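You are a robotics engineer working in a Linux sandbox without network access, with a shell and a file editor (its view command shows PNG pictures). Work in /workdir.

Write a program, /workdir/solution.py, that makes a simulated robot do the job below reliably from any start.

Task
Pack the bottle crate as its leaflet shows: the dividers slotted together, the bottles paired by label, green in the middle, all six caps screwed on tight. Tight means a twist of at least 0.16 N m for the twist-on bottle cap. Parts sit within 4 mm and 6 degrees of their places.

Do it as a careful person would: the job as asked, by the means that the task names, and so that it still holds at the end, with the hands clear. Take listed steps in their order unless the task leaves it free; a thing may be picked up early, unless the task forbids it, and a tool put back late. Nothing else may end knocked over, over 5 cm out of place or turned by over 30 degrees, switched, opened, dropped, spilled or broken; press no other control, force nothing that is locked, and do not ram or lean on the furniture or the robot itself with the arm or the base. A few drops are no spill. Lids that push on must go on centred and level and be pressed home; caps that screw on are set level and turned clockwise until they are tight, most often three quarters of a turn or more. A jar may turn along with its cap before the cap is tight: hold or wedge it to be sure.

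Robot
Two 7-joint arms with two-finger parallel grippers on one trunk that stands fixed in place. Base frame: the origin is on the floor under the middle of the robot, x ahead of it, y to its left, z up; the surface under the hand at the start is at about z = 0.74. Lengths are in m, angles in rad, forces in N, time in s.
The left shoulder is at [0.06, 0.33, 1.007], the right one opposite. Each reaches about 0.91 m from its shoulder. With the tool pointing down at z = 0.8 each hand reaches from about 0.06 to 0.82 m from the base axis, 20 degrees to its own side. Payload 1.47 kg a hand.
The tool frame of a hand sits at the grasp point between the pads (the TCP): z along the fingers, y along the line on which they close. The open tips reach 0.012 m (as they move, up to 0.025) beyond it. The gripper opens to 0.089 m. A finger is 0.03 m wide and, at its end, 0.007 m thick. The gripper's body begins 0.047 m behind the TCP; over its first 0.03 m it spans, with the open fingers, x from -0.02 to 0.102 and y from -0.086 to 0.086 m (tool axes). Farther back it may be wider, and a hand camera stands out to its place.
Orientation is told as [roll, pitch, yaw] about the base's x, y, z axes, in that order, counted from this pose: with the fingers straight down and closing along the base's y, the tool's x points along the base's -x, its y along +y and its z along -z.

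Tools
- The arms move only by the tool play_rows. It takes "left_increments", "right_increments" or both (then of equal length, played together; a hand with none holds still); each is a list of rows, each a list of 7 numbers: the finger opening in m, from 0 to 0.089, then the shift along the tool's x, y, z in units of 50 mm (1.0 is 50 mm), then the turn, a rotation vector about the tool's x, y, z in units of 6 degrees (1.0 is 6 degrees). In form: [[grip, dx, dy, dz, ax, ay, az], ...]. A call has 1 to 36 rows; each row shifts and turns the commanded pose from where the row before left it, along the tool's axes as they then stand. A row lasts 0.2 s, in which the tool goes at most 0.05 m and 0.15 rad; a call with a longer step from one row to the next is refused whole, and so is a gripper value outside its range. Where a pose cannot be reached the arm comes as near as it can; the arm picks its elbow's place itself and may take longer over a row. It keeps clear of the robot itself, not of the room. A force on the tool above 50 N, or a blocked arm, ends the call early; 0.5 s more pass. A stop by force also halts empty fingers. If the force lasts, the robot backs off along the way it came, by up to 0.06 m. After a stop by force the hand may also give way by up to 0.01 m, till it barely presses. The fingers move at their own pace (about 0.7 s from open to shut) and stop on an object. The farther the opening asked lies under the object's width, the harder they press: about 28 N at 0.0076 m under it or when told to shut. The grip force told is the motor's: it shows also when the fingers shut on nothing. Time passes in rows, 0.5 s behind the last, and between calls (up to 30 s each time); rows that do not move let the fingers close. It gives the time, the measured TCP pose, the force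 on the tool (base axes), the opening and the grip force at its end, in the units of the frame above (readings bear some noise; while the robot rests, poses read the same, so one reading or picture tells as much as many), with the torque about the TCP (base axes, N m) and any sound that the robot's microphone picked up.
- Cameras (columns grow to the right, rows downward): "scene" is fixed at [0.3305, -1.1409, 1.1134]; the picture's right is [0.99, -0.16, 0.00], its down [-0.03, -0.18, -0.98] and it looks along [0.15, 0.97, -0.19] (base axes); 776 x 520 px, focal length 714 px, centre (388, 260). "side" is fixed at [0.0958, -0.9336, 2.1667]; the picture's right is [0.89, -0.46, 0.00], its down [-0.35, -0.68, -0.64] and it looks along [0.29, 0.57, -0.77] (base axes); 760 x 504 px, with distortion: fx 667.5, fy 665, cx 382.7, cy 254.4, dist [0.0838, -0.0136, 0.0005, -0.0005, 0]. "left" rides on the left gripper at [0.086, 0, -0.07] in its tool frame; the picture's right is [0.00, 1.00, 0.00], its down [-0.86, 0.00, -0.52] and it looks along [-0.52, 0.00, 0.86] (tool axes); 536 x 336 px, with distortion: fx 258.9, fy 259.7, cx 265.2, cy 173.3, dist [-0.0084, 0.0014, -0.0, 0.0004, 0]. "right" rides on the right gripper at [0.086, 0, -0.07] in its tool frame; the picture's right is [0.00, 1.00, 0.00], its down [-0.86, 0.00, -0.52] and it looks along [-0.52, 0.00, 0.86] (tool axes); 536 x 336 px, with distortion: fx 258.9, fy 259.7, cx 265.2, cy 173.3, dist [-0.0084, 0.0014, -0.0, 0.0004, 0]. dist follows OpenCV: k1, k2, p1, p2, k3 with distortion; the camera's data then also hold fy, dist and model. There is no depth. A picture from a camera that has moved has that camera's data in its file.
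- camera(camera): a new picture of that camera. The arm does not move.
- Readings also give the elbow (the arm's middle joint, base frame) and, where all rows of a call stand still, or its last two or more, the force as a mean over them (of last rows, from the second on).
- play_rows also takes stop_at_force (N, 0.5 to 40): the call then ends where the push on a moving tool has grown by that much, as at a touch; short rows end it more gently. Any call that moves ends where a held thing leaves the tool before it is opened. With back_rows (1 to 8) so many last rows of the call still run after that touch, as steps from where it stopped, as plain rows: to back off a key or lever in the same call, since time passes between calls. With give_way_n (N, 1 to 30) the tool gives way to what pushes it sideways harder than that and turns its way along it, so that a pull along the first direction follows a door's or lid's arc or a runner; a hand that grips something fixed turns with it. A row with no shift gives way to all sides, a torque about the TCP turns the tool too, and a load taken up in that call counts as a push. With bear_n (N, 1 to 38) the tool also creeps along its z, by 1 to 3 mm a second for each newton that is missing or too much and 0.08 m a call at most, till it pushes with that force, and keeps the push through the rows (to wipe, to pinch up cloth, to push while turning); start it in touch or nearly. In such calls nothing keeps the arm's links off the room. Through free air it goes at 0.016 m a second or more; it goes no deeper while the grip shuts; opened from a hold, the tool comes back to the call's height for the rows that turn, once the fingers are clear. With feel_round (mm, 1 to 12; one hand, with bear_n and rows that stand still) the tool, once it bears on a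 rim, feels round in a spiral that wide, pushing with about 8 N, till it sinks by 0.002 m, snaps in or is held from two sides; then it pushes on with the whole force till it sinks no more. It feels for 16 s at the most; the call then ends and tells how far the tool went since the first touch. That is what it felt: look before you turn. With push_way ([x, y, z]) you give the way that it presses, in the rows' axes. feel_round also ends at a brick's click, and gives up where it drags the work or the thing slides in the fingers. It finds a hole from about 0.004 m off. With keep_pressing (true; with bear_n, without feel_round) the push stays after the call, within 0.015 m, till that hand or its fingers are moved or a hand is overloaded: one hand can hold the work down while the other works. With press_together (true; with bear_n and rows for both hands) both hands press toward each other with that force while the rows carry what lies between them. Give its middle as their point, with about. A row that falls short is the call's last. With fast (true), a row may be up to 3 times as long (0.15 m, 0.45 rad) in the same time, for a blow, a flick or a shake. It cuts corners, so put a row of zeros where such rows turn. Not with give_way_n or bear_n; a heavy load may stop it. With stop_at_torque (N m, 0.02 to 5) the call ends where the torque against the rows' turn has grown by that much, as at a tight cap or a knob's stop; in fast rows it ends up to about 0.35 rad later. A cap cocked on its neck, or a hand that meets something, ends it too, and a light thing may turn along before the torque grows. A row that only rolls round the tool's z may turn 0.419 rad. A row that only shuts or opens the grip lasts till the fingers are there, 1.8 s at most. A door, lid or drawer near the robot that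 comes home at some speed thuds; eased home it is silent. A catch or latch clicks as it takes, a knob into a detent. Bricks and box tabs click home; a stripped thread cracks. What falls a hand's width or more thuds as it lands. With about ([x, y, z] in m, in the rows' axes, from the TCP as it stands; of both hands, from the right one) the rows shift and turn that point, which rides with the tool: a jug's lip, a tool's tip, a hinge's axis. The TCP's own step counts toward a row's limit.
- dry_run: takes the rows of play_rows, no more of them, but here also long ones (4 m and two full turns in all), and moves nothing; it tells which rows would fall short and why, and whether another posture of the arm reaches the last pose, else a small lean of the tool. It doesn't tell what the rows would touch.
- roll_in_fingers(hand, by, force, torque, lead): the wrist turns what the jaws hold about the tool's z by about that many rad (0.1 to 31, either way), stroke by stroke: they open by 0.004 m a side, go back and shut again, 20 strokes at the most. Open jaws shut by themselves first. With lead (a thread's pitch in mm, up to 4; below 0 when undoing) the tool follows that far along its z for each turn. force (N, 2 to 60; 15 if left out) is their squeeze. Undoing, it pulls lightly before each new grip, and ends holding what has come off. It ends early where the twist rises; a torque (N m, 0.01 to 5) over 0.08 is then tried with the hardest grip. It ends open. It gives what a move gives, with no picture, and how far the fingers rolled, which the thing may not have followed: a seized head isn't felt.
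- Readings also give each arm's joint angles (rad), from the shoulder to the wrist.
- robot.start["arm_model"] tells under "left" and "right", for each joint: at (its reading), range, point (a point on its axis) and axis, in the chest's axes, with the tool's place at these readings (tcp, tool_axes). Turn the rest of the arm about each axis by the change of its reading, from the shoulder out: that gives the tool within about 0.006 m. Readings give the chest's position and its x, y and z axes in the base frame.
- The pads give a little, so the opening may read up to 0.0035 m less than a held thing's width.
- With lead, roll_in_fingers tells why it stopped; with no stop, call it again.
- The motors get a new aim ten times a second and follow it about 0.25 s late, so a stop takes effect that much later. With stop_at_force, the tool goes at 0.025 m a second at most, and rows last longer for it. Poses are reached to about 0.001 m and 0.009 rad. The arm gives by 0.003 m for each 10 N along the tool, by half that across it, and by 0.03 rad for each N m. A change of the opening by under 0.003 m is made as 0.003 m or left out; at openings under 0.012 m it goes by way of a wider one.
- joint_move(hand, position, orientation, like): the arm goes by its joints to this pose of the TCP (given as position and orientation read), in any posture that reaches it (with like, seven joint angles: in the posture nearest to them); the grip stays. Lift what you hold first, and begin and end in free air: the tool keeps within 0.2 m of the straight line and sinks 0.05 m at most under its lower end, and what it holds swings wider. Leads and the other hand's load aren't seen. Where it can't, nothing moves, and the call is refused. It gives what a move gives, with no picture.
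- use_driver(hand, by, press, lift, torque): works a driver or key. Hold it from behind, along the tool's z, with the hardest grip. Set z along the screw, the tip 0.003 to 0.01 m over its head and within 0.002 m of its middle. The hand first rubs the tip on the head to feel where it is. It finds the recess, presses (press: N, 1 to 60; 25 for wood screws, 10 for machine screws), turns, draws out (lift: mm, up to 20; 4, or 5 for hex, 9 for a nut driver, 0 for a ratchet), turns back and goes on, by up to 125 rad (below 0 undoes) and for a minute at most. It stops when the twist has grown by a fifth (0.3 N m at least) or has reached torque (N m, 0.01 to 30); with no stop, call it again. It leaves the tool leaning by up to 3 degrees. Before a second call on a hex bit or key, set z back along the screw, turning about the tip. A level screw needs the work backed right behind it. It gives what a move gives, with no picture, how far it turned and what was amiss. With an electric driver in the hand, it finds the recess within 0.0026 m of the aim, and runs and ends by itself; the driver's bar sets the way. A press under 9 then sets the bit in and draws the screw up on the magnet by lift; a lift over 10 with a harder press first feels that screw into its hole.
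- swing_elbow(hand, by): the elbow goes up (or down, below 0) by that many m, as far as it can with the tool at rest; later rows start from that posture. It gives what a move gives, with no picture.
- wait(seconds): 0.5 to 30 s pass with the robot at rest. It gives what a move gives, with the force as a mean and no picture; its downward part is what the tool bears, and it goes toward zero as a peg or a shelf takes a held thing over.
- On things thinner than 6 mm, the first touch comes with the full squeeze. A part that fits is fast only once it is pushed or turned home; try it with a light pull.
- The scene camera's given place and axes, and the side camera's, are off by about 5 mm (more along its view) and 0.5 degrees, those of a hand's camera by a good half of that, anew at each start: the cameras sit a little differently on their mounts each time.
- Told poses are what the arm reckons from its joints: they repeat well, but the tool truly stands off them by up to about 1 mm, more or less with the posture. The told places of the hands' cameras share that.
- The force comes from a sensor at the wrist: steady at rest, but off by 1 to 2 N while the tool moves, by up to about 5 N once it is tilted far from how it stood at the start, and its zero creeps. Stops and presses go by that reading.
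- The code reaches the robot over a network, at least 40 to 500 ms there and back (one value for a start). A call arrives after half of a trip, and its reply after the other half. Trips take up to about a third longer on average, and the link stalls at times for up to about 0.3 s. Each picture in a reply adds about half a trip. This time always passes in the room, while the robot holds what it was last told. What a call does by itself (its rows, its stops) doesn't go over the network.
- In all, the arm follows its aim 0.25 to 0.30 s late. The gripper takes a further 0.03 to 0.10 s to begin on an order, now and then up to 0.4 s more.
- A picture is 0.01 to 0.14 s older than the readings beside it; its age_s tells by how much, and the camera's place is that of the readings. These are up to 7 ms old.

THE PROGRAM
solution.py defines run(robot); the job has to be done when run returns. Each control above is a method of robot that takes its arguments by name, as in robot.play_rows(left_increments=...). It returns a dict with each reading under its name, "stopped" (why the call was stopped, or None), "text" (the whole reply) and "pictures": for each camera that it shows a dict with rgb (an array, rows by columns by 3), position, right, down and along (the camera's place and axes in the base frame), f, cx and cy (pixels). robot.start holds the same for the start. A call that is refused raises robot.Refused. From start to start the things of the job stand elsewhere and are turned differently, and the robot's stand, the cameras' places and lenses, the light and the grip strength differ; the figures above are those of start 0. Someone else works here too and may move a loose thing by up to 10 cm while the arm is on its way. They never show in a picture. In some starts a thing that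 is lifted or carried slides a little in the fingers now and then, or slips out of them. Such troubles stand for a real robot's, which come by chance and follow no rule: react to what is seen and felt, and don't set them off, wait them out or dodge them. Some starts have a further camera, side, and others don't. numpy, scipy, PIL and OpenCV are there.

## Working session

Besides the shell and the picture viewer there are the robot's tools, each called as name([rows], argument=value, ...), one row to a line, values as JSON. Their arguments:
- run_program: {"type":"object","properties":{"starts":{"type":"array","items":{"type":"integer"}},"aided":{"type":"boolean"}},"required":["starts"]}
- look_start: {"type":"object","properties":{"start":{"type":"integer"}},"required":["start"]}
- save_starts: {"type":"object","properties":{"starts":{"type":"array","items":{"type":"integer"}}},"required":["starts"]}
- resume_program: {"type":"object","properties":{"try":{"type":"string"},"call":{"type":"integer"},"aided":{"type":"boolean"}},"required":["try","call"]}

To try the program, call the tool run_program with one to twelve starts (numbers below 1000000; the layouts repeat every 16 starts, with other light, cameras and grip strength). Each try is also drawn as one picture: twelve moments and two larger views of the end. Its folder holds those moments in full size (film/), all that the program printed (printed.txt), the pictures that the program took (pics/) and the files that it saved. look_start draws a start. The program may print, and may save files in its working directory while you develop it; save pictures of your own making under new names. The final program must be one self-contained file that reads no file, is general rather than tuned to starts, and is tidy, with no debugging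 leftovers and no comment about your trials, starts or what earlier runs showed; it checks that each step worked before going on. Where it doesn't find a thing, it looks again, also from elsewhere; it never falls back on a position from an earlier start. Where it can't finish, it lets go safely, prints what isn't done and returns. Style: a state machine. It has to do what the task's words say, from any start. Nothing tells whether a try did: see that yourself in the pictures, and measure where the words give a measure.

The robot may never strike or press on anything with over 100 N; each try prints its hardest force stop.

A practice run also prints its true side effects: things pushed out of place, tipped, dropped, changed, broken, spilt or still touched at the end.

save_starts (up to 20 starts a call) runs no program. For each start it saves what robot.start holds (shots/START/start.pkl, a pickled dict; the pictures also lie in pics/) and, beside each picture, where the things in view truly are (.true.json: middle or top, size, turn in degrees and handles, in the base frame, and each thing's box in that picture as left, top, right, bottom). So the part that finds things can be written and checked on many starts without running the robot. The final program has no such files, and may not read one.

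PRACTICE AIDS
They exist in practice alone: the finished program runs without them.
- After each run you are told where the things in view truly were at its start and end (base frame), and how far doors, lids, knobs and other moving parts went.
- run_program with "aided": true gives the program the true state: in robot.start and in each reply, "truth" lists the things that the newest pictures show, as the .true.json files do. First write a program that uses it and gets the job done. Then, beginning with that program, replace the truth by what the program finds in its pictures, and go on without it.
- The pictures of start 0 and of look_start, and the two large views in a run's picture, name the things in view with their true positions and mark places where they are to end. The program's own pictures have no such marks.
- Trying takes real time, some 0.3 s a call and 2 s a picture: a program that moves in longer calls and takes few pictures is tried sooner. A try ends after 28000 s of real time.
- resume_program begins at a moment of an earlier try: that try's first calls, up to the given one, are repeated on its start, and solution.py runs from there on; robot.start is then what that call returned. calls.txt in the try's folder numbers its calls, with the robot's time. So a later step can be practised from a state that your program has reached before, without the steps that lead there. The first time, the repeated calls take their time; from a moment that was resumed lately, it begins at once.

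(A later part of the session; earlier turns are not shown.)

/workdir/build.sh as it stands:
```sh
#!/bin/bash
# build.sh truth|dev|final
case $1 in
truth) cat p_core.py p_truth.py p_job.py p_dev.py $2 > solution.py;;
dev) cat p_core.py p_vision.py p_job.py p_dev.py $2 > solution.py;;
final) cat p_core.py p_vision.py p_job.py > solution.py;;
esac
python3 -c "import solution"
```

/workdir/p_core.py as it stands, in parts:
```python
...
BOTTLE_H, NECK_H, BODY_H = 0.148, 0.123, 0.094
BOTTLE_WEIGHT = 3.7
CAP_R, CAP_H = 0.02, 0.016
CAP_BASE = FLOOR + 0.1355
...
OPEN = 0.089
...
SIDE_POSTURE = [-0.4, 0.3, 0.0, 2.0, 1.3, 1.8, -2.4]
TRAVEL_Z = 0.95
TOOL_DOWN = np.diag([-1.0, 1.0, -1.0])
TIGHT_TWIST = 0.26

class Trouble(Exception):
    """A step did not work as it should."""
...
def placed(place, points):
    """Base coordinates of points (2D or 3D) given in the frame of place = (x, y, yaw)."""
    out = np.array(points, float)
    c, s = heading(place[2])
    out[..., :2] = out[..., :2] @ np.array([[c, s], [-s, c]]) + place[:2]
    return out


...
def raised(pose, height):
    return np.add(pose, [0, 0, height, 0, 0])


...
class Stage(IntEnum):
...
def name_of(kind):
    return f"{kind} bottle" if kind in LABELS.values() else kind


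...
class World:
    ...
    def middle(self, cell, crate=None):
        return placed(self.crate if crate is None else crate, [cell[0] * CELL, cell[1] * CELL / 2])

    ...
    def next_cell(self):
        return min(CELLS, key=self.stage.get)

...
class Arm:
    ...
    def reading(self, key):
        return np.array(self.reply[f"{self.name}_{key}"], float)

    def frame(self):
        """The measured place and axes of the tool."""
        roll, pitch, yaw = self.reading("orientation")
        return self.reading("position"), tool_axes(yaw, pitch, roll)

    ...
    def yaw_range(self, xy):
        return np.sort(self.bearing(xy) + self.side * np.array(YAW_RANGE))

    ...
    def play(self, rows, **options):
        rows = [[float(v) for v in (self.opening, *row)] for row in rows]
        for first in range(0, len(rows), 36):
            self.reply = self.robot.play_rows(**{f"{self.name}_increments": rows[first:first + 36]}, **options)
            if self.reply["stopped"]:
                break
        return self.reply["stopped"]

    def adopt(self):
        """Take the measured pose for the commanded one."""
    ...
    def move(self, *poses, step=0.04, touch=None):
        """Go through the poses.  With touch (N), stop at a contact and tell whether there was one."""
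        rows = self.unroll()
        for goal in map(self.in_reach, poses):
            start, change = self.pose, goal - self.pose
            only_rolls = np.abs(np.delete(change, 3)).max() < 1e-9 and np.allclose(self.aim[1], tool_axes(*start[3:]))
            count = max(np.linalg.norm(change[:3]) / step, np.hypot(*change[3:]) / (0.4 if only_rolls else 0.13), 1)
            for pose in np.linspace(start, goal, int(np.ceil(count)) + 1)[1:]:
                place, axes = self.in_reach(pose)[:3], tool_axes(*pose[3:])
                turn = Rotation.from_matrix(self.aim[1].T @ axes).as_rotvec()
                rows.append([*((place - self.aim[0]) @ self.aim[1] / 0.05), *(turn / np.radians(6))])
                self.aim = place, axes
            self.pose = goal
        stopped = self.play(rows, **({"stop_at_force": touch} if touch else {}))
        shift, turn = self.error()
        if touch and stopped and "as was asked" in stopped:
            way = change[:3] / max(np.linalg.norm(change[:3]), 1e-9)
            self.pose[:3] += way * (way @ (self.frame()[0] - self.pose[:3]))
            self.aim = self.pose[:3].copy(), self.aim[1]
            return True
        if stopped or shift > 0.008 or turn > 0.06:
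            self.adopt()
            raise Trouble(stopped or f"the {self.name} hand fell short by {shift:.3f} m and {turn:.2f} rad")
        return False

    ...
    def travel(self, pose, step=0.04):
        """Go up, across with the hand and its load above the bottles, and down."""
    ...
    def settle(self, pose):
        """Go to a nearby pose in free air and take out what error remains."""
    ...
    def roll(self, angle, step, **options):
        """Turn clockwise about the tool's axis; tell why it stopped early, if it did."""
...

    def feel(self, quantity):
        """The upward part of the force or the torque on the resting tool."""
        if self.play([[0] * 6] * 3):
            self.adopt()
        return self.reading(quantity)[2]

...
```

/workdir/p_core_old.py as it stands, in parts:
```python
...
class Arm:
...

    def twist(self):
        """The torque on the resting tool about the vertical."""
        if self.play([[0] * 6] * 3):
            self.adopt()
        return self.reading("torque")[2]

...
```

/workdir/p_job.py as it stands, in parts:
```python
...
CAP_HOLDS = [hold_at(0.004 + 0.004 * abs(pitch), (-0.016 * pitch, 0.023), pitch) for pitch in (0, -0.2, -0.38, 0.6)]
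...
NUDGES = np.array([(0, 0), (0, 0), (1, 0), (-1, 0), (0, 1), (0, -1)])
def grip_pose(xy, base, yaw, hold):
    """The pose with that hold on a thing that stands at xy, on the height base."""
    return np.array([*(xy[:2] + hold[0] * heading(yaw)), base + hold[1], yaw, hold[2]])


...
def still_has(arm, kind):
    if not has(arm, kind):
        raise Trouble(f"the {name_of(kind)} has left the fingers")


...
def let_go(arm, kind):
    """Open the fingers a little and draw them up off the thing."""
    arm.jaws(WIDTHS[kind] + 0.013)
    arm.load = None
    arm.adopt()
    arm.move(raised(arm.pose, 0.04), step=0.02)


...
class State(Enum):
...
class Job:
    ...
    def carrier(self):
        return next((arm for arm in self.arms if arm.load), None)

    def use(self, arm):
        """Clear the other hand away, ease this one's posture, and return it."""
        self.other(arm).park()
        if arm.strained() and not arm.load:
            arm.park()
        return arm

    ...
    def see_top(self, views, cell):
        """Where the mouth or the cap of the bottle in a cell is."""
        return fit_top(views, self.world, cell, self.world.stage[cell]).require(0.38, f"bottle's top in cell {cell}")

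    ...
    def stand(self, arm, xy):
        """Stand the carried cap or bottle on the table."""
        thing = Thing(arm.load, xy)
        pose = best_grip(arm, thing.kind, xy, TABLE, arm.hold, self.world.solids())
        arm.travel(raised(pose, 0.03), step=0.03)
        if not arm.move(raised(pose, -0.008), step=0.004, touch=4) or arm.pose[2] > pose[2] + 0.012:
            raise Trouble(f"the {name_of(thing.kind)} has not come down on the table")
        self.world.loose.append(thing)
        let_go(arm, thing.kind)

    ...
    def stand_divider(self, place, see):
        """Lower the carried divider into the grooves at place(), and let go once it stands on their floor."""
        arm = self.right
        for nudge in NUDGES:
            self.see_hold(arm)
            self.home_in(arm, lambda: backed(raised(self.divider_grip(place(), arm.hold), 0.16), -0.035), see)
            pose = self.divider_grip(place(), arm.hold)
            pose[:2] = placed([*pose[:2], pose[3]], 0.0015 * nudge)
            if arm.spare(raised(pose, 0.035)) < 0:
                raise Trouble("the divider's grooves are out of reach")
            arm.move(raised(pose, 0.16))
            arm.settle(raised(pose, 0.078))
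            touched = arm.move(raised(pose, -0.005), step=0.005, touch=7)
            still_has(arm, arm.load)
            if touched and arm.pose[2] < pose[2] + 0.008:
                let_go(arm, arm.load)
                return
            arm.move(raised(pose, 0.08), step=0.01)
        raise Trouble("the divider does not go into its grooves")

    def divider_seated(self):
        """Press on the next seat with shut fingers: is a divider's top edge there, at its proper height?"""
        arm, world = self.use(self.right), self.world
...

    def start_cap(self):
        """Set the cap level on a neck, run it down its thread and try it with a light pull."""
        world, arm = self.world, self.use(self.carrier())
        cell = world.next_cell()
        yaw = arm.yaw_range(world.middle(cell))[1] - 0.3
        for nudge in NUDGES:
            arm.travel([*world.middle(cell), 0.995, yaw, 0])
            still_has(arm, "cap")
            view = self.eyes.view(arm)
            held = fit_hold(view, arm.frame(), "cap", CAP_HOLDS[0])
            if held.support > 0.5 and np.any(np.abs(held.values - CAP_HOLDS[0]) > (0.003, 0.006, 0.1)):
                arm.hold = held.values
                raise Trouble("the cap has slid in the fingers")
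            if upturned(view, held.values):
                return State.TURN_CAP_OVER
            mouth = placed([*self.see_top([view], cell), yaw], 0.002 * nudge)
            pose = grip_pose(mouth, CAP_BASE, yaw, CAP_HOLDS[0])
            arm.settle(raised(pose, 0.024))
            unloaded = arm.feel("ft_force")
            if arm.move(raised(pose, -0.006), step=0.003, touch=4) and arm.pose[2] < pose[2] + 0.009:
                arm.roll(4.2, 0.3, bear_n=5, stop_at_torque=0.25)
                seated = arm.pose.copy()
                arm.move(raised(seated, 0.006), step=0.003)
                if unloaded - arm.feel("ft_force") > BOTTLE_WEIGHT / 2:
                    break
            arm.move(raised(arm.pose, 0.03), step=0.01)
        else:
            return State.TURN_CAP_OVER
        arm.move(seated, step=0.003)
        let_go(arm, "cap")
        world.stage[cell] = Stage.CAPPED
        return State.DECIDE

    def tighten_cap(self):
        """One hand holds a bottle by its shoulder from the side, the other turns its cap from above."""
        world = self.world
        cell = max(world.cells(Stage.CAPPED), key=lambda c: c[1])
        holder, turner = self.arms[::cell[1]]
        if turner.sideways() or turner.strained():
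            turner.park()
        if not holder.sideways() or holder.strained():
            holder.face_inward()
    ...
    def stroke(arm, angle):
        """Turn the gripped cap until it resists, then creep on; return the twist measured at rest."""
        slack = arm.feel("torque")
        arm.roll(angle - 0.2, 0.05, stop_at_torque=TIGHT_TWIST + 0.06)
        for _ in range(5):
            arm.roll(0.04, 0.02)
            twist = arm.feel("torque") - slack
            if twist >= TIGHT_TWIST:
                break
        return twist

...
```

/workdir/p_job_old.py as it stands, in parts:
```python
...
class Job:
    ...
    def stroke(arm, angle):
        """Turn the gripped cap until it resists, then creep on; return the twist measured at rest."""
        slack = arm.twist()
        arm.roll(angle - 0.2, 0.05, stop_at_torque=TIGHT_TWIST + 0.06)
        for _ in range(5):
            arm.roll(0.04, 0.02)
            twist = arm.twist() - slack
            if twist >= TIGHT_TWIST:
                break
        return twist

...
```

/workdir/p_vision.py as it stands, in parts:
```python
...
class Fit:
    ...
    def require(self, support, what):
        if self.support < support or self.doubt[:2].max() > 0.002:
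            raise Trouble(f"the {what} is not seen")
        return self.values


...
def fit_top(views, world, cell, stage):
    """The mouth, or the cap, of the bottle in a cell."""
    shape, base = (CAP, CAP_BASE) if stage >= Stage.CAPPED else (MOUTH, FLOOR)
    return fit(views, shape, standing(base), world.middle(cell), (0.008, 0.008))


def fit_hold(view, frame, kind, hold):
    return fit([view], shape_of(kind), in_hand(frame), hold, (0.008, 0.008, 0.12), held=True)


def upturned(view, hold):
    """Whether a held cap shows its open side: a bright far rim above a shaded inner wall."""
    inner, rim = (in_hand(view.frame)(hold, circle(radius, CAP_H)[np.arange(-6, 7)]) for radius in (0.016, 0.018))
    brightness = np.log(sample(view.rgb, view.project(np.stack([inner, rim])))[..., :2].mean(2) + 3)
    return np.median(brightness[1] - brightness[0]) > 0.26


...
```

```bash
cd /workdir && python3 - <<'E'
s=open('p_job.py').read()
a=s.index("    def start_cap(self):"); b=s.index("    def tighten_cap(self):")
s=s[:a]+'''    def start_cap(self):
        """Set the cap level on a neck and run it down its thread."""
        world, arm = self.world, self.use(self.carrier())
        cell = world.next_cell()
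        over = np.array([*world.middle(cell), 0.995, arm.yaw_range(world.middle(cell))[1] - 0.3, 0])
        for nudge in NUDGES:
            arm.travel(over)
            still_has(arm, "cap")
            view = self.eyes.view(arm)
            held = fit_hold(view, arm.frame(), "cap", CAP_HOLDS[0])
            arm.hold = held.values if held.support > 0.5 else CAP_HOLDS[0]
            if np.any(np.abs(arm.hold - CAP_HOLDS[0]) > (0.003, 0.008, 0.1)):
                raise Trouble("the cap has slid in the fingers")
            if upturned(view, held.values):
                return State.TURN_CAP_OVER
            pose = grip_pose(placed([*self.see_top([view], cell), over[3]], 0.002 * nudge), CAP_BASE, over[3], (0, arm.hold[1], 0))
            arm.settle(raised(pose, 0.026))
            if arm.move(raised(pose, -0.006), step=0.003, touch=4) and arm.pose[2] < pose[2] + 0.0075:
                break
            arm.move(raised(arm.pose, 0.03), step=0.01)
        else:
            return State.TURN_CAP_OVER
        arm.roll(4.2, 0.3, bear_n=5, stop_at_torque=0.25)
        return self.leave_in_cell(arm, cell, Stage.CAPPED)

'''+s[b:]
s=s.replace('''        let_go(arm, arm.load)
        arm.opening = OPEN
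        arm.move(raised(pose, 0.1))
        fit_top([self.eyes.view(arm)], world, cell, Stage.BOTTLE).require(0.38, f"bottle in cell {cell}")
        world.stage[cell] = Stage.BOTTLE
        return State.DECIDE
''','''        return self.leave_in_cell(arm, cell, Stage.BOTTLE)

    def leave_in_cell(self, arm, cell, stage):
        """Let go of the bottle or the cap, and see that it sits where it should."""
        kind = arm.load
        let_go(arm, kind)
        arm.opening = OPEN
        arm.move(raised(arm.pose, 0.055))
        fit_top([self.eyes.view(arm)], self.world, cell, stage).require(0.38, f"{name_of(kind)} in cell {cell}")
        self.world.stage[cell] = stage
        return State.DECIDE
''')
s=s.replace('''        arm.travel(raised(pose, 0.03), step=0.03)
        if not arm.move(raised(pose, -0.008), step=0.004, touch=4)''','''        arm.travel(raised(pose, 0.17), step=0.03)
        if not arm.move(raised(pose, -0.008), step=0.005, touch=4)''')
open('p_job.py','w').write(s)
s=open('p_core.py').read()
s=s.replace("BOTTLE_WEIGHT = 3.7\n","")
s=s.replace('''            count = max(np.linalg.norm(change[:3]) / step, np.hypot(*change[3:]) / (0.4 if only_rolls else 0.13), 1)
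''','''            count = max(np.linalg.norm(change[:3]) / step, -change[2] / SINK_STEP,
                        np.hypot(*change[3:]) / (0.4 if only_rolls else 0.13), 1)
''')
s=s.replace("TRAVEL_Z = 0.95\n","TRAVEL_Z = 0.95\nSINK_STEP = 0.016\n")
s=s.replace('''    def feel(self, quantity):
        """The upward part of the force or the torque on the resting tool."""
        if self.play([[0] * 6] * 3):
            self.adopt()
        return self.reading(quantity)[2]''','''    def twist(self):
        """The torque about the vertical on the resting tool."""
        if self.play([[0] * 6] * 3):
            self.adopt()
        return self.reading("torque")[2]''')
open('p_core.py','w').write(s)
s=open('p_job.py').read()
s=s.replace('arm.feel("torque")','arm.twist()')
open('p_job.py','w').write(s)
E
grep -n "feel(" p_job.py p_core.py; ./build.sh dev
```

```text
(no output)
```

run_program(starts=[8,12,7,113,130,147,166,185,202,219,237,255], aided=true)

```text
start 8: the program ran to its end; ended at 743 s after 384 calls; force stops 0; side effects: none; picture: runs/017_start8/film.png
truly, at the start (base frame, m): bottle crate middle [0.681, 0.025, 0.777], turned -139.0 degrees; long divider middle [0.782, -0.213, 0.779], turned -74.0 degrees; short divider middle [0.701, -0.236, 0.779], turned -74.0 degrees; short divider middle [0.741, -0.225, 0.779], turned -74.0 degrees; ripe mango bottle middle [0.712, 0.229, 0.814], turned 148.0 degrees; ripe mango bottle middle [0.503, 0.421, 0.814], turned 120.0 degrees; green mango bottle middle [0.622, 0.329, 0.814], turned -27.0 degrees; green mango bottle middle [0.664, 0.43, 0.814], turned -12.0 degrees; mango milk bottle middle [0.813, 0.368, 0.814], turned -64.0 degrees; mango milk bottle middle [0.576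, 0.239, 0.814], turned 74.0 degrees; twist-on bottle cap middle [0.487, -0.066, 0.748], turned -99.0 degrees; twist-on bottle cap middle [0.593, -0.278, 0.748], turned -73.0 degrees; twist-on bottle cap middle [0.511, -0.309, 0.748], turned 90.0 degrees; twist-on bottle cap middle [0.515, -0.133, 0.748], turned 37.0 degrees; twist-on bottle cap middle [0.589, -0.194, 0.748], turned -93.0 degrees; twist-on bottle cap middle [0.654, -0.343, 0.748], turned 109.0 degrees
truly, at the end (base frame, m): bottle crate middle [0.57, 0.0, 0.777], turned -180.0 degrees; long divider middle [0.57, 0.0, 0.779], turned 0.0 degrees; short divider middle [0.539, 0.0, 0.779], turned 90.0 degrees; short divider middle [0.601, 0.0, 0.779], turned 90.0 degrees; ripe mango bottle middle [0.635, 0.028, 0.822], turned 12.0 degrees; ripe mango bottle middle [0.633, -0.034, 0.822], turned 37.0 degrees; green mango bottle middle [0.569, -0.031, 0.822], turned 6.0 degrees; green mango bottle middle [0.569, 0.031, 0.822], turned 0.0 degrees; mango milk bottle middle [0.508, 0.032, 0.822], turned -67.0 degrees; mango milk bottle middle [0.509, -0.03, 0.822], turned 62.0 degrees; twist-on bottle cap middle [0.518, 0.167, 0.748], turned 94.0 degrees; twist-on bottle cap middle [0.593, -0.278, 0.748], turned -73.0 degrees; twist-on bottle cap middle [0.511, -0.309, 0.748], turned 90.0 degrees; twist-on bottle cap middle [0.633, -0.034, 0.892], turned 85.0 degrees; twist-on bottle cap middle [0.635, 0.028, 0.892], turned -155.0 degrees; twist-on bottle cap middle [0.654, -0.343, 0.748], turned 109.0 degrees
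                                                                                                                                                                                                                                                                                                                                                                                                                                                                                                                                                                                                                                                                                                                                                                                                                                                                                                                                                                                                                                                                                                                                                                                                                                                                                                                                                                                                                                                                                                                                                                                                                                                                                                                                                                                                                                                                                                                                                                                                                                                                                                                                                                                                                                                                                                                                                                                                                                                                                                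                      troubles {0: 1, 2: 1, np.int64(11): 8} calls 384 pics 73 clock 743.3 real 752

start 12: the program ran to its end; ended at 1026 s after 590 calls; force stops 0; side effects: none; picture: runs/017_start12/film.png
truly, at the start (base frame, m): bottle crate middle [0.612, -0.054, 0.777], turned 165.0 degrees; long divider middle [0.757, -0.302, 0.779], turned -78.0 degrees; short divider middle [0.675, -0.32, 0.779], turned -78.0 degrees; short divider middle [0.716, -0.311, 0.779], turned -78.0 degrees; ripe mango bottle middle [0.784, 0.137, 0.814], turned 120.0 degrees; ripe mango bottle middle [0.557, 0.345, 0.814], turned -6.0 degrees; green mango bottle middle [0.517, 0.195, 0.814], turned 3.0 degrees; green mango bottle middle [0.649, 0.288, 0.814], turned -10.0 degrees; mango milk bottle middle [0.789, 0.236, 0.814], turned -127.0 degrees; mango milk bottle middle [0.633, 0.12, 0.814], turned -47.0 degrees; twist-on bottle cap middle [0.525, -0.185, 0.748], turned -90.0 degrees; twist-on bottle cap middle [0.501, -0.252, 0.748], turned -9.0 degrees; twist-on bottle cap middle [0.504, -0.35, 0.748], turned 61.0 degrees; twist-on bottle cap middle [0.601, -0.184, 0.748], turned -87.0 degrees; twist-on bottle cap middle [0.608, -0.248, 0.748], turned -91.0 degrees; twist-on bottle cap middle [0.57, -0.34, 0.748], turned -11.0 degrees
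truly, at the end (base frame, m): bottle crate middle [0.572, -0.001, 0.777], turned -180.0 degrees; long divider middle [0.572, -0.001, 0.779], turned 0.0 degrees; short divider middle [0.54, -0.001, 0.779], turned 90.0 degrees; short divider middle [0.603, -0.001, 0.779], turned -90.0 degrees; ripe mango bottle middle [0.635, 0.032, 0.822], turned -29.0 degrees; ripe mango bottle middle [0.636, -0.032, 0.822], turned -93.0 degrees; green mango bottle middle [0.573, -0.033, 0.822], turned -25.0 degrees; green mango bottle middle [0.572, 0.029, 0.822], turned -85.0 degrees; mango milk bottle middle [0.508, 0.031, 0.822], turned 157.0 degrees; mango milk bottle middle [0.509, -0.032, 0.822], turned -117.0 degrees; twist-on bottle cap middle [0.635, 0.032, 0.891], turned -95.0 degrees; twist-on bottle cap middle [0.572, 0.029, 0.891], turned -25.0 degrees; twist-on bottle cap middle [0.508, 0.031, 0.891], turned 40.0 degrees; twist-on bottle cap middle [0.636, -0.032, 0.891], turned -95.0 degrees; twist-on bottle cap middle [0.573, -0.033, 0.891], turned -123.0 degrees; twist-on bottle cap middle [0.509, -0.032, 0.891], turned -77.0 degrees
                                                                                                                                                                                                                                                                                                                                                                                                                                                                                                                                                                                                                                                                                                                                                                                                                                                                                                                                                                                                                                                                                                                                                                                                                                                                                          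                                                                                                                                                                                                                                                                                                                                                                                                                                                                                                                                                                                                                                                                                                                                                                                                                                                                                                                                                                                                                                                                                                                                                                                                                               troubles {2: 2, np.int64(20): 1} calls 590 pics 101 clock 1026.2 real 1116

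start 7: the program ran to its end; ended at 1214 s after 702 calls; force stops 0; side effects: none; picture: runs/017_start7/film.png
truly, at the start (base frame, m): bottle crate middle [0.673, 0.116, 0.777], turned 6.0 degrees; long divider middle [0.746, -0.082, 0.779], turned -88.0 degrees; short divider middle [0.662, -0.085, 0.779], turned -88.0 degrees; short divider middle [0.704, -0.083, 0.779], turned -88.0 degrees; ripe mango bottle middle [0.687, 0.37, 0.814], turned 29.0 degrees; ripe mango bottle middle [0.632, 0.489, 0.814], turned 87.0 degrees; green mango bottle middle [0.552, 0.411, 0.814], turned 81.0 degrees; green mango bottle middle [0.778, 0.51, 0.814], turned -110.0 degrees; mango milk bottle middle [0.847, 0.41, 0.814], turned -83.0 degrees; mango milk bottle middle [0.542, 0.289, 0.814], turned 42.0 degrees; twist-on bottle cap middle [0.456, -0.042, 0.748], turned -117.0 degrees; twist-on bottle cap middle [0.451, -0.123, 0.748], turned -94.0 degrees; twist-on bottle cap middle [0.457, -0.255, 0.748], turned -137.0 degrees; twist-on bottle cap middle [0.461, 0.154, 0.748], turned 109.0 degrees; twist-on bottle cap middle [0.593, -0.091, 0.748], turned 122.0 degrees; twist-on bottle cap middle [0.568, -0.215, 0.748], turned -162.0 degrees
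truly, at the end (base frame, m): bottle crate middle [0.55, 0.03, 0.777], turned 17.0 degrees; long divider middle [0.55, 0.03, 0.779], turned -163.0 degrees; short divider middle [0.52, 0.021, 0.779], turned 107.0 degrees; short divider middle [0.579, 0.039, 0.779], turned 107.0 degrees; ripe mango bottle middle [0.604, 0.077, 0.822], turned -96.0 degrees; ripe mango bottle middle [0.616, 0.017, 0.822], turned 12.0 degrees; green mango bottle middle [0.56, -0.001, 0.822], turned 25.0 degrees; green mango bottle middle [0.538, 0.061, 0.822], turned 158.0 degrees; mango milk bottle middle [0.48, 0.044, 0.822], turned -140.0 degrees; mango milk bottle middle [0.498, -0.017, 0.822], turned -56.0 degrees; twist-on bottle cap middle [0.604, 0.077, 0.891], turned -84.0 degrees; twist-on bottle cap middle [0.56, -0.001, 0.892], turned -85.0 degrees; twist-on bottle cap middle [0.498, -0.017, 0.892], turned 145.0 degrees; twist-on bottle cap middle [0.616, 0.017, 0.892], turned -93.0 degrees; twist-on bottle cap middle [0.594, -0.091, 0.748], turned 122.0 degrees; twist-on bottle cap middle [0.538, 0.061, 0.892], turned -62.0 degrees
                                                                                                                                                                                                                                                                                                                                                                                                                                                                                                                                                                                                                                                                                                                                                                                                                                                                                                                                                                                                                                                                                                                                                                                                                                                                                                      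                                                                                                                                                                                                                                                                                                                                                                                                                                                                                                                                                                                                                                                                                                                                                                                                                                                                                                                                                                                                                                                                                                                                                                 troubles {0: 1, np.int64(1): 1, np.int64(12): 6, np.int64(13): 2, np.int64(14): 8} calls 702 pics 167 clock 1213.5 real 1199

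start 113: the program ran to its end; ended at 1285 s after 686 calls; force stops 0; side effects: none; picture: runs/017_start113/film.png
truly, at the start (base frame, m): bottle crate middle [0.612, 0.001, 0.777], turned -81.0 degrees; long divider middle [0.732, -0.265, 0.779], turned -90.0 degrees; short divider middle [0.648, -0.265, 0.779], turned -90.0 degrees; short divider middle [0.69, -0.265, 0.779], turned -90.0 degrees; ripe mango bottle middle [0.704, 0.169, 0.814], turned 155.0 degrees; ripe mango bottle middle [0.536, 0.355, 0.814], turned 169.0 degrees; green mango bottle middle [0.479, 0.159, 0.814], turned -1.0 degrees; green mango bottle middle [0.653, 0.351, 0.814], turned 103.0 degrees; mango milk bottle middle [0.766, 0.292, 0.814], turned 86.0 degrees; mango milk bottle middle [0.525, 0.245, 0.814], turned -121.0 degrees; twist-on bottle cap middle [0.461, -0.134, 0.748], turned -62.0 degrees; twist-on bottle cap middle [0.441, -0.256, 0.748], turned -165.0 degrees; twist-on bottle cap middle [0.482, -0.326, 0.748], turned 149.0 degrees; twist-on bottle cap middle [0.545, -0.182, 0.748], turned 24.0 degrees; twist-on bottle cap middle [0.565, -0.286, 0.748], turned -6.0 degrees; twist-on bottle cap middle [0.617, -0.374, 0.748], turned 78.0 degrees
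truly, at the end (base frame, m): bottle crate middle [0.57, 0.0, 0.777], turned 0.0 degrees; long divider middle [0.57, 0.0, 0.779], turned -180.0 degrees; short divider middle [0.539, 0.0, 0.779], turned 90.0 degrees; short divider middle [0.602, -0.001, 0.779], turned 90.0 degrees; ripe mango bottle middle [0.633, 0.031, 0.822], turned 49.0 degrees; ripe mango bottle middle [0.632, -0.031, 0.822], turned 74.0 degrees; green mango bottle middle [0.57, -0.031, 0.822], turned -56.0 degrees; green mango bottle middle [0.57, 0.03, 0.822], turned 53.0 degrees; mango milk bottle middle [0.507, 0.031, 0.822], turned 6.0 degrees; mango milk bottle middle [0.508, -0.032, 0.822], turned 142.0 degrees; twist-on bottle cap middle [0.632, -0.031, 0.891], turned -90.0 degrees; twist-on bottle cap middle [0.57, 0.03, 0.891], turned 172.0 degrees; twist-on bottle cap middle [0.508, -0.032, 0.891], turned 66.0 degrees; twist-on bottle cap middle [0.633, 0.031, 0.891], turned 17.0 degrees; twist-on bottle cap middle [0.57, -0.031, 0.891], turned -56.0 degrees; twist-on bottle cap middle [0.507, 0.031, 0.891], turned 77.0 degrees
                                                                                                                                                                                                                                                                                                                                                                                                                                                                                                                                                                                                                                                                                                                                                                                                                                                                                                                                                                                                                                                                                                                                                                                                                                                                                                                    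                                                                                                                                                                                                                                                                                                                                                                                                                                                                                                                                                                                                                                                                                                                                                                                                                                                                                                                                                                                                                                                                                                                                                                                                               troubles {6: 1, 13: 1} calls 686 pics 102 clock 1284.8 real 1620

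start 130: the program ran to its end; ended at 1265 s after 594 calls; force stops 0; side effects: none; picture: runs/017_start130/film.png
truly, at the start (base frame, m): bottle crate middle [0.696, 0.018, 0.777], turned -102.0 degrees; long divider middle [0.782, -0.215, 0.779], turned -90.0 degrees; short divider middle [0.698, -0.215, 0.779], turned -90.0 degrees; short divider middle [0.74, -0.215, 0.779], turned -90.0 degrees; ripe mango bottle middle [0.772, 0.219, 0.814], turned -172.0 degrees; ripe mango bottle middle [0.558, 0.408, 0.814], turned 172.0 degrees; green mango bottle middle [0.555, 0.326, 0.814], turned -27.0 degrees; green mango bottle middle [0.927, 0.35, 0.814], turned 45.0 degrees; mango milk bottle middle [0.681, 0.331, 0.814], turned 27.0 degrees; mango milk bottle middle [0.535, 0.192, 0.814], turned -106.0 degrees; twist-on bottle cap middle [0.477, -0.076, 0.748], turned -172.0 degrees; twist-on bottle cap middle [0.546, -0.195, 0.748], turned -68.0 degrees; twist-on bottle cap middle [0.511, -0.311, 0.748], turned -106.0 degrees; twist-on bottle cap middle [0.516, 0.06, 0.748], turned -179.0 degrees; twist-on bottle cap middle [0.634, -0.201, 0.748], turned 101.0 degrees; twist-on bottle cap middle [0.591, -0.28, 0.748], turned 45.0 degrees
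truly, at the end (base frame, m): bottle crate middle [0.573, 0.004, 0.777], turned -180.0 degrees; long divider middle [0.573, 0.004, 0.779], turned -180.0 degrees; short divider middle [0.541, 0.003, 0.779], turned 90.0 degrees; short divider middle [0.604, 0.004, 0.779], turned 90.0 degrees; ripe mango bottle middle [0.637, 0.037, 0.822], turned 78.0 degrees; ripe mango bottle middle [0.636, -0.028, 0.822], turned 83.0 degrees; green mango bottle middle [0.573, -0.026, 0.822], turned -76.0 degrees; green mango bottle middle [0.574, 0.035, 0.822], turned -30.0 degrees; mango milk bottle middle [0.511, 0.034, 0.822], turned -56.0 degrees; mango milk bottle middle [0.511, -0.027, 0.822], turned 166.0 degrees; twist-on bottle cap middle [0.637, 0.037, 0.891], turned 174.0 degrees; twist-on bottle cap middle [0.573, -0.026, 0.891], turned -94.0 degrees; twist-on bottle cap middle [0.511, -0.027, 0.891], turned -129.0 degrees; twist-on bottle cap middle [0.636, -0.028, 0.891], turned 3.0 degrees; twist-on bottle cap middle [0.511, 0.034, 0.891], turned 22.0 degrees; twist-on bottle cap middle [0.574, 0.035, 0.891], turned -12.0 degrees
                                                                                                                                                                                                                                                                                                                                                                                                                                                                                                                                                                                                                                                                                                                                                                                                                                                                                                                                                                                                                                                                                                                                                                                                                                                                                                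                                                                                                                                                                                                                                                                                                                                                                                                                                                                                                                                                                                                                                                                                                                                                                                                                                                                                                                                                                                                                                                                                                                                                                                                                         troubles {1: 2, np.int64(13): 1} calls 594 pics 106 clock 1264.8 real 1300

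start 147: the program ran to its end; ended at 1140 s after 617 calls; force stops 0; side effects: none; picture: runs/017_start147/film.png
truly, at the start (base frame, m): bottle crate middle [0.644, 0.041, 0.777], turned -90.0 degrees; long divider middle [0.76, -0.207, 0.779], turned -89.0 degrees; short divider middle [0.676, -0.208, 0.779], turned -89.0 degrees; short divider middle [0.718, -0.207, 0.779], turned -89.0 degrees; ripe mango bottle middle [0.744, 0.216, 0.814], turned 110.0 degrees; ripe mango bottle middle [0.473, 0.275, 0.814], turned 150.0 degrees; green mango bottle middle [0.566, 0.324, 0.814], turned -46.0 degrees; green mango bottle middle [0.751, 0.406, 0.814], turned -44.0 degrees; mango milk bottle middle [0.635, 0.211, 0.814], turned 38.0 degrees; mango milk bottle middle [0.451, 0.095, 0.814], turned -179.0 degrees; twist-on bottle cap middle [0.479, -0.151, 0.748], turned -145.0 degrees; twist-on bottle cap middle [0.454, -0.233, 0.748], turned 71.0 degrees; twist-on bottle cap middle [0.453, -0.303, 0.748], turned -53.0 degrees; twist-on bottle cap middle [0.601, -0.121, 0.748], turned -142.0 degrees; twist-on bottle cap middle [0.6, -0.189, 0.748], turned -86.0 degrees; twist-on bottle cap middle [0.592, -0.266, 0.748], turned 106.0 degrees
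truly, at the end (base frame, m): bottle crate middle [0.566, 0.018, 0.777], turned 0.0 degrees; long divider middle [0.567, 0.019, 0.779], turned -180.0 degrees; short divider middle [0.535, 0.018, 0.779], turned -90.0 degrees; short divider middle [0.597, 0.019, 0.779], turned -90.0 degrees; ripe mango bottle middle [0.63, 0.049, 0.822], turned 16.0 degrees; ripe mango bottle middle [0.629, -0.012, 0.822], turned 53.0 degrees; green mango bottle middle [0.566, -0.014, 0.822], turned -90.0 degrees; green mango bottle middle [0.566, 0.049, 0.822], turned -130.0 degrees; mango milk bottle middle [0.503, 0.05, 0.822], turned -29.0 degrees; mango milk bottle middle [0.503, -0.011, 0.822], turned 107.0 degrees; twist-on bottle cap middle [0.629, -0.012, 0.891], turned 111.0 degrees; twist-on bottle cap middle [0.566, -0.014, 0.891], turned 55.0 degrees; twist-on bottle cap middle [0.503, -0.011, 0.891], turned -73.0 degrees; twist-on bottle cap middle [0.503, 0.05, 0.891], turned -154.0 degrees; twist-on bottle cap middle [0.63, 0.049, 0.891], turned -153.0 degrees; twist-on bottle cap middle [0.566, 0.049, 0.891], turned 42.0 degrees
                                                                                                                                                                                                                                                                                                                                                                                                                                                                                                                                                                                                                                                                                                                                                                                                                                                                                                                                                                                                                                                                                                                                                                                                                                                                                                  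                                                                                                                                                                                                                                                                                                                                                                                                                                                                                                                                                                                                                                                                                                                                                                                                                                                                                                                                                                                                                                                                                                                                                                                                                        troubles {2: 1, np.int64(9): 1} calls 617 pics 105 clock 1139.8 real 1257

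start 166: the program ran to its end; ended at 723 s after 403 calls; force stops 0; side effects: none; picture: runs/017_start166/film.png
truly, at the start (base frame, m): bottle crate middle [0.607, 0.037, 0.777], turned -75.0 degrees; long divider middle [0.693, -0.259, 0.779], turned -91.0 degrees; short divider middle [0.609, -0.257, 0.779], turned -91.0 degrees; short divider middle [0.651, -0.258, 0.779], turned -91.0 degrees; ripe mango bottle middle [0.631, 0.221, 0.814], turned -158.0 degrees; ripe mango bottle middle [0.557, 0.408, 0.814], turned -25.0 degrees; green mango bottle middle [0.435, 0.313, 0.814], turned -25.0 degrees; green mango bottle middle [0.757, 0.337, 0.814], turned -23.0 degrees; mango milk bottle middle [0.586, 0.316, 0.814], turned -47.0 degrees; mango milk bottle middle [0.501, 0.223, 0.814], turned 133.0 degrees; twist-on bottle cap middle [0.414, 0.084, 0.748], turned -149.0 degrees; twist-on bottle cap middle [0.412, -0.163, 0.748], turned 48.0 degrees; twist-on bottle cap middle [0.438, -0.295, 0.748], turned -108.0 degrees; twist-on bottle cap middle [0.63, -0.125, 0.748], turned -118.0 degrees; twist-on bottle cap middle [0.549, -0.121, 0.748], turned -88.0 degrees; twist-on bottle cap middle [0.516, -0.195, 0.748], turned -9.0 degrees
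truly, at the end (base frame, m): bottle crate middle [0.564, 0.017, 0.777], turned -1.0 degrees; long divider middle [0.564, 0.016, 0.779], turned 179.0 degrees; short divider middle [0.533, 0.017, 0.779], turned -91.0 degrees; short divider middle [0.595, 0.016, 0.779], turned -91.0 degrees; ripe mango bottle middle [0.628, 0.048, 0.822], turned 81.0 degrees; ripe mango bottle middle [0.627, -0.015, 0.822], turned -115.0 degrees; green mango bottle middle [0.563, -0.014, 0.822], turned 12.0 degrees; green mango bottle middle [0.566, 0.048, 0.822], turned -36.0 degrees; mango milk bottle middle [0.502, 0.048, 0.822], turned -9.0 degrees; mango milk bottle middle [0.499, -0.015, 0.822], turned 143.0 degrees; twist-on bottle cap middle [0.521, 0.164, 0.748], turned 114.0 degrees; twist-on bottle cap middle [0.412, -0.163, 0.748], turned 48.0 degrees; twist-on bottle cap middle [0.438, -0.295, 0.748], turned -108.0 degrees; twist-on bottle cap middle [0.628, 0.048, 0.892], turned -49.0 degrees; twist-on bottle cap middle [0.627, -0.015, 0.892], turned -96.0 degrees; twist-on bottle cap middle [0.516, -0.195, 0.748], turned -9.0 degrees
                                                                                                                                                                                                                                                                                                                                                                                                                                                                                                                                                                                                                                                                                                                                                                                                                                                                                                                                                                                                                                                                                                                                                                                                                                                                                               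                                                                                                                                                                                                                                                                                                                                                                                                                                                                                                                                                                                                                                                                                                                                                                                                                                                                                                                                                                                                                                                                                                                                                                                                       troubles {0: 1, 2: 1, np.int64(8): 1, np.int64(11): 8} calls 403 pics 79 clock 723.0 real 719

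start 185: the program ran to its end; ended at 1182 s after 617 calls; force stops 0; side effects: none; picture: runs/017_start185/film.png
truly, at the start (base frame, m): bottle crate middle [0.604, 0.13, 0.777], turned 53.0 degrees; long divider middle [0.714, -0.149, 0.779], turned -107.0 degrees; short divider middle [0.633, -0.125, 0.779], turned -107.0 degrees; short divider middle [0.673, -0.137, 0.779], turned -107.0 degrees; ripe mango bottle middle [0.685, 0.301, 0.814], turned 173.0 degrees; ripe mango bottle middle [0.588, 0.463, 0.814], turned -70.0 degrees; green mango bottle middle [0.48, 0.398, 0.814], turned -2.0 degrees; green mango bottle middle [0.72, 0.498, 0.814], turned 134.0 degrees; mango milk bottle middle [0.774, 0.416, 0.814], turned 87.0 degrees; mango milk bottle middle [0.596, 0.316, 0.814], turned -17.0 degrees; twist-on bottle cap middle [0.401, 0.154, 0.748], turned -14.0 degrees; twist-on bottle cap middle [0.402, -0.122, 0.748], turned -76.0 degrees; twist-on bottle cap middle [0.442, -0.206, 0.748], turned -83.0 degrees; twist-on bottle cap middle [0.55, -0.075, 0.748], turned -91.0 degrees; twist-on bottle cap middle [0.4, -0.043, 0.748], turned -179.0 degrees; twist-on bottle cap middle [0.485, -0.072, 0.748], turned -124.0 degrees
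truly, at the end (base frame, m): bottle crate middle [0.502, 0.09, 0.777], turned 0.0 degrees; long divider middle [0.502, 0.09, 0.779], turned -180.0 degrees; short divider middle [0.47, 0.09, 0.779], turned 91.0 degrees; short divider middle [0.533, 0.09, 0.779], turned 90.0 degrees; ripe mango bottle middle [0.563, 0.121, 0.822], turned 56.0 degrees; ripe mango bottle middle [0.567, 0.06, 0.822], turned -156.0 degrees; green mango bottle middle [0.504, 0.06, 0.822], turned -76.0 degrees; green mango bottle middle [0.501, 0.122, 0.822], turned 69.0 degrees; mango milk bottle middle [0.438, 0.121, 0.822], turned 1.0 degrees; mango milk bottle middle [0.439, 0.058, 0.822], turned -102.0 degrees; twist-on bottle cap middle [0.439, 0.058, 0.891], turned -42.0 degrees; twist-on bottle cap middle [0.501, 0.122, 0.891], turned -86.0 degrees; twist-on bottle cap middle [0.438, 0.121, 0.891], turned -14.0 degrees; twist-on bottle cap middle [0.504, 0.06, 0.891], turned -119.0 degrees; twist-on bottle cap middle [0.563, 0.121, 0.891], turned 175.0 degrees; twist-on bottle cap middle [0.567, 0.06, 0.891], turned -177.0 degrees
                                                                                                                                                                                                                                                                                                                                                                                                                                                                                                                                                                                                                                                                                                                                                                                                                                                                                                                                                                                                                                                                                                                                                                                                                                                                                                              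                                                                                                                                                                                                                                                                                                                                                                                                                                                                                                                                                                                                                                                                                                                                                                                                                                                                                                                                                                                                                                                                                                                                                                                                                           troubles {14: 3} calls 617 pics 105 clock 1182.0 real 1244

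start 202: the program ran to its end; ended at 974 s after 577 calls; force stops 0; side effects: none; picture: runs/017_start202/film.png
truly, at the start (base frame, m): bottle crate middle [0.636, 0.145, 0.777], turned -87.0 degrees; long divider middle [0.717, -0.119, 0.779], turned -78.0 degrees; short divider middle [0.635, -0.136, 0.779], turned -78.0 degrees; short divider middle [0.676, -0.128, 0.779], turned -78.0 degrees; ripe mango bottle middle [0.749, 0.301, 0.814], turned -109.0 degrees; ripe mango bottle middle [0.512, 0.494, 0.814], turned 84.0 degrees; green mango bottle middle [0.659, 0.417, 0.814], turned -25.0 degrees; green mango bottle middle [0.825, 0.541, 0.814], turned -171.0 degrees; mango milk bottle middle [0.799, 0.401, 0.814], turned -178.0 degrees; mango milk bottle middle [0.588, 0.303, 0.814], turned 38.0 degrees; twist-on bottle cap middle [0.511, 0.036, 0.748], turned -128.0 degrees; twist-on bottle cap middle [0.46, -0.094, 0.748], turned -116.0 degrees; twist-on bottle cap middle [0.454, -0.182, 0.748], turned 137.0 degrees; twist-on bottle cap middle [0.553, -0.029, 0.748], turned -93.0 degrees; twist-on bottle cap middle [0.552, -0.1, 0.748], turned -126.0 degrees; twist-on bottle cap middle [0.532, -0.188, 0.748], turned 164.0 degrees
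truly, at the end (base frame, m): bottle crate middle [0.543, 0.047, 0.777], turned 0.0 degrees; long divider middle [0.543, 0.047, 0.779], turned -180.0 degrees; short divider middle [0.512, 0.046, 0.779], turned 90.0 degrees; short divider middle [0.573, 0.047, 0.779], turned 90.0 degrees; ripe mango bottle middle [0.605, 0.079, 0.822], turned 140.0 degrees; ripe mango bottle middle [0.606, 0.017, 0.822], turned 8.0 degrees; green mango bottle middle [0.542, 0.017, 0.822], turned -82.0 degrees; green mango bottle middle [0.541, 0.077, 0.822], turned 116.0 degrees; mango milk bottle middle [0.48, 0.078, 0.822], turned 97.0 degrees; mango milk bottle middle [0.48, 0.016, 0.822], turned -63.0 degrees; twist-on bottle cap middle [0.541, 0.077, 0.891], turned 82.0 degrees; twist-on bottle cap middle [0.605, 0.079, 0.891], turned -130.0 degrees; twist-on bottle cap middle [0.48, 0.078, 0.891], turned 122.0 degrees; twist-on bottle cap middle [0.542, 0.017, 0.891], turned -145.0 degrees; twist-on bottle cap middle [0.606, 0.017, 0.891], turned -93.0 degrees; twist-on bottle cap middle [0.48, 0.016, 0.891], turned 128.0 degrees
                                                                                                                                                                                                                                                                                                                                                                                                                                                                                                                                                                                                                                                                                                                                                                                                                                                                                                                                                                                                                                                                                                                                                                                                                                                                                                           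                                                                                                                                                                                                                                                                                                                                                                                                                                                                                                                                                                                                                                                                                                                                                                                                                                                                                                                                                                                                                                                                                                                                                                                                                                     troubles {} calls 577 pics 91 clock 973.6 real 1166

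start 219: the program ran to its end; ended at 1223 s after 638 calls; force stops 0; side effects: none; picture: runs/017_start219/film.png
truly, at the start (base frame, m): bottle crate middle [0.636, 0.135, 0.777], turned 2.0 degrees; long divider middle [0.737, -0.146, 0.779], turned -98.0 degrees; short divider middle [0.653, -0.134, 0.779], turned -98.0 degrees; short divider middle [0.695, -0.14, 0.779], turned -98.0 degrees; ripe mango bottle middle [0.676, 0.271, 0.814], turned 175.0 degrees; ripe mango bottle middle [0.544, 0.497, 0.814], turned -46.0 degrees; green mango bottle middle [0.581, 0.411, 0.814], turned -9.0 degrees; green mango bottle middle [0.739, 0.49, 0.814], turned 175.0 degrees; mango milk bottle middle [0.688, 0.389, 0.814], turned 163.0 degrees; mango milk bottle middle [0.584, 0.267, 0.814], turned 93.0 degrees; twist-on bottle cap middle [0.471, 0.057, 0.748], turned -41.0 degrees; twist-on bottle cap middle [0.476, -0.131, 0.748], turned 154.0 degrees; twist-on bottle cap middle [0.451, -0.202, 0.748], turned -133.0 degrees; twist-on bottle cap middle [0.619, -0.028, 0.748], turned 164.0 degrees; twist-on bottle cap middle [0.551, 0.006, 0.748], turned -44.0 degrees; twist-on bottle cap middle [0.576, -0.204, 0.748], turned 26.0 degrees
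truly, at the end (base frame, m): bottle crate middle [0.537, 0.044, 0.777], turned 0.0 degrees; long divider middle [0.537, 0.044, 0.779], turned -180.0 degrees; short divider middle [0.505, 0.044, 0.779], turned -90.0 degrees; short divider middle [0.567, 0.044, 0.779], turned 90.0 degrees; ripe mango bottle middle [0.601, 0.075, 0.822], turned 36.0 degrees; ripe mango bottle middle [0.6, 0.013, 0.822], turned -129.0 degrees; green mango bottle middle [0.537, 0.013, 0.822], turned -61.0 degrees; green mango bottle middle [0.535, 0.075, 0.822], turned 79.0 degrees; mango milk bottle middle [0.474, 0.076, 0.822], turned 118.0 degrees; mango milk bottle middle [0.474, 0.013, 0.822], turned 16.0 degrees; twist-on bottle cap middle [0.474, 0.076, 0.891], turned -153.0 degrees; twist-on bottle cap middle [0.601, 0.075, 0.891], turned 144.0 degrees; twist-on bottle cap middle [0.474, 0.013, 0.891], turned -155.0 degrees; twist-on bottle cap middle [0.6, 0.013, 0.891], turned 126.0 degrees; twist-on bottle cap middle [0.537, 0.013, 0.891], turned -71.0 degrees; twist-on bottle cap middle [0.535, 0.075, 0.891], turned -43.0 degrees
                                                                                                                                                                                                                                                                                                                                                                                                                                                                                                                                                                                                                                                                                                                                                                                                                                                                                                                                                                                                                                                                                                                                                                                                                                                                                                        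                                                                                                                                                                                                                                                                                                                                                                                                                                                                                                                                                                                                                                                                                                                                                                                                                                                                                                                                                                                                                                                                                                                                                                                                                  troubles {2: 1, np.int64(9): 1} calls 638 pics 109 clock 1222.5 real 1290

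start 237: the program ran to its end; ended at 977 s after 606 calls; force stops 0; side effects: none; picture: runs/017_start237/film.png
truly, at the start (base frame, m): bottle crate middle [0.624, -0.105, 0.777], turned 170.0 degrees; long divider middle [0.693, -0.306, 0.779], turned -98.0 degrees; short divider middle [0.61, -0.294, 0.779], turned -98.0 degrees; short divider middle [0.651, -0.3, 0.779], turned -98.0 degrees; ripe mango bottle middle [0.606, 0.107, 0.814], turned -6.0 degrees; ripe mango bottle middle [0.469, 0.315, 0.814], turned 56.0 degrees; green mango bottle middle [0.412, 0.185, 0.814], turned -8.0 degrees; green mango bottle middle [0.833, 0.212, 0.814], turned -142.0 degrees; mango milk bottle middle [0.583, 0.205, 0.814], turned 105.0 degrees; mango milk bottle middle [0.484, 0.067, 0.814], turned 14.0 degrees; twist-on bottle cap middle [0.45, -0.097, 0.748], turned 81.0 degrees; twist-on bottle cap middle [0.458, -0.31, 0.748], turned -124.0 degrees; twist-on bottle cap middle [0.426, -0.39, 0.748], turned -46.0 degrees; twist-on bottle cap middle [0.422, -0.206, 0.748], turned 144.0 degrees; twist-on bottle cap middle [0.543, -0.277, 0.748], turned -85.0 degrees; twist-on bottle cap middle [0.526, -0.358, 0.748], turned -10.0 degrees
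truly, at the end (base frame, m): bottle crate middle [0.544, -0.042, 0.777], turned -180.0 degrees; long divider middle [0.544, -0.042, 0.779], turned -180.0 degrees; short divider middle [0.512, -0.042, 0.779], turned 90.0 degrees; short divider middle [0.576, -0.043, 0.779], turned -90.0 degrees; ripe mango bottle middle [0.608, -0.009, 0.822], turned -113.0 degrees; ripe mango bottle middle [0.609, -0.073, 0.822], turned -27.0 degrees; green mango bottle middle [0.542, -0.074, 0.822], turned -43.0 degrees; green mango bottle middle [0.545, -0.009, 0.822], turned 140.0 degrees; mango milk bottle middle [0.481, -0.012, 0.822], turned 31.0 degrees; mango milk bottle middle [0.481, -0.072, 0.822], turned -82.0 degrees; twist-on bottle cap middle [0.609, -0.073, 0.891], turned 131.0 degrees; twist-on bottle cap middle [0.545, -0.009, 0.891], turned -147.0 degrees; twist-on bottle cap middle [0.481, -0.012, 0.891], turned -50.0 degrees; twist-on bottle cap middle [0.608, -0.009, 0.891], turned 126.0 degrees; twist-on bottle cap middle [0.542, -0.074, 0.891], turned -157.0 degrees; twist-on bottle cap middle [0.481, -0.072, 0.891], turned -143.0 degrees
                                                                                                                                                                                                                                                                                                                                                                                                                                                                                                                                                                                                                                                                                                                                                                                                                                                                                                                                                                                                                                                                                                                                                                                                                                                                              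                                                                                                                                                                                                                                                                                                                                                                                                                                                                                                                                                                                                                                                                                                                                                                                                                                                                                                                                                                                                                                                                                                                                                                                                                                                              troubles {2: 2} calls 606 pics 99 clock 977.0 real 1139

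start 255: the program ran to its end; ended at 595 s after 309 calls; force stops 0; side effects: none; picture: runs/017_start255/film.png
truly, at the start (base frame, m): bottle crate middle [0.625, 0.095, 0.777], turned -90.0 degrees; long divider middle [0.748, -0.178, 0.779], turned -90.0 degrees; short divider middle [0.664, -0.179, 0.779], turned -90.0 degrees; short divider middle [0.706, -0.178, 0.779], turned -90.0 degrees; ripe mango bottle middle [0.738, 0.276, 0.814], turned -45.0 degrees; ripe mango bottle middle [0.542, 0.457, 0.814], turned -75.0 degrees; green mango bottle middle [0.496, 0.354, 0.814], turned -174.0 degrees; green mango bottle middle [0.892, 0.452, 0.814], turned 1.0 degrees; mango milk bottle middle [0.635, 0.424, 0.814], turned -171.0 degrees; mango milk bottle middle [0.536, 0.254, 0.814], turned -53.0 degrees; twist-on bottle cap middle [0.47, 0.049, 0.748], turned -160.0 degrees; twist-on bottle cap middle [0.503, -0.127, 0.748], turned -91.0 degrees; twist-on bottle cap middle [0.449, -0.218, 0.748], turned 165.0 degrees; twist-on bottle cap middle [0.511, -0.026, 0.748], turned 68.0 degrees; twist-on bottle cap middle [0.605, -0.097, 0.748], turned 0.0 degrees; twist-on bottle cap middle [0.579, -0.162, 0.748], turned -79.0 degrees
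truly, at the end (base frame, m): bottle crate middle [0.625, 0.095, 0.777], turned -90.0 degrees; long divider middle [0.748, -0.178, 0.779], turned -90.0 degrees; short divider middle [0.665, -0.179, 0.779], turned -90.0 degrees; short divider middle [0.706, -0.178, 0.779], turned -90.0 degrees; ripe mango bottle middle [0.738, 0.276, 0.814], turned -45.0 degrees; ripe mango bottle middle [0.542, 0.457, 0.814], turned -75.0 degrees; green mango bottle middle [0.496, 0.354, 0.814], turned -174.0 degrees; green mango bottle middle [0.892, 0.452, 0.814], turned 1.0 degrees; mango milk bottle middle [0.635, 0.424, 0.814], turned -171.0 degrees; mango milk bottle middle [0.536, 0.254, 0.814], turned -53.0 degrees; twist-on bottle cap middle [0.47, 0.049, 0.748], turned -160.0 degrees; twist-on bottle cap middle [0.503, -0.127, 0.748], turned -91.0 degrees; twist-on bottle cap middle [0.449, -0.218, 0.748], turned 165.0 degrees; twist-on bottle cap middle [0.64, -0.194, 0.755], turned 98.0 degrees; twist-on bottle cap middle [0.605, -0.097, 0.748], turned 0.0 degrees; twist-on bottle cap middle [0.579, -0.162, 0.748], turned -79.0 degrees
                                                                                                                                                                                                                                                                                                                                                                                                                                                                                                                                                                                                                                                                                                                                                                                                                                                                                                                                                                                                                                                                                                                                                                                                                                                                                              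                                                                                                                                                                                                                                                                                                                                                                                                                                                                                                                                                                                                                                                                                                                                                                                                                                                                                                                                                                                                                                                                                                                                                                                                                                              troubles {0: 8} calls 309 pics 118 clock 595.0 real 532
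```

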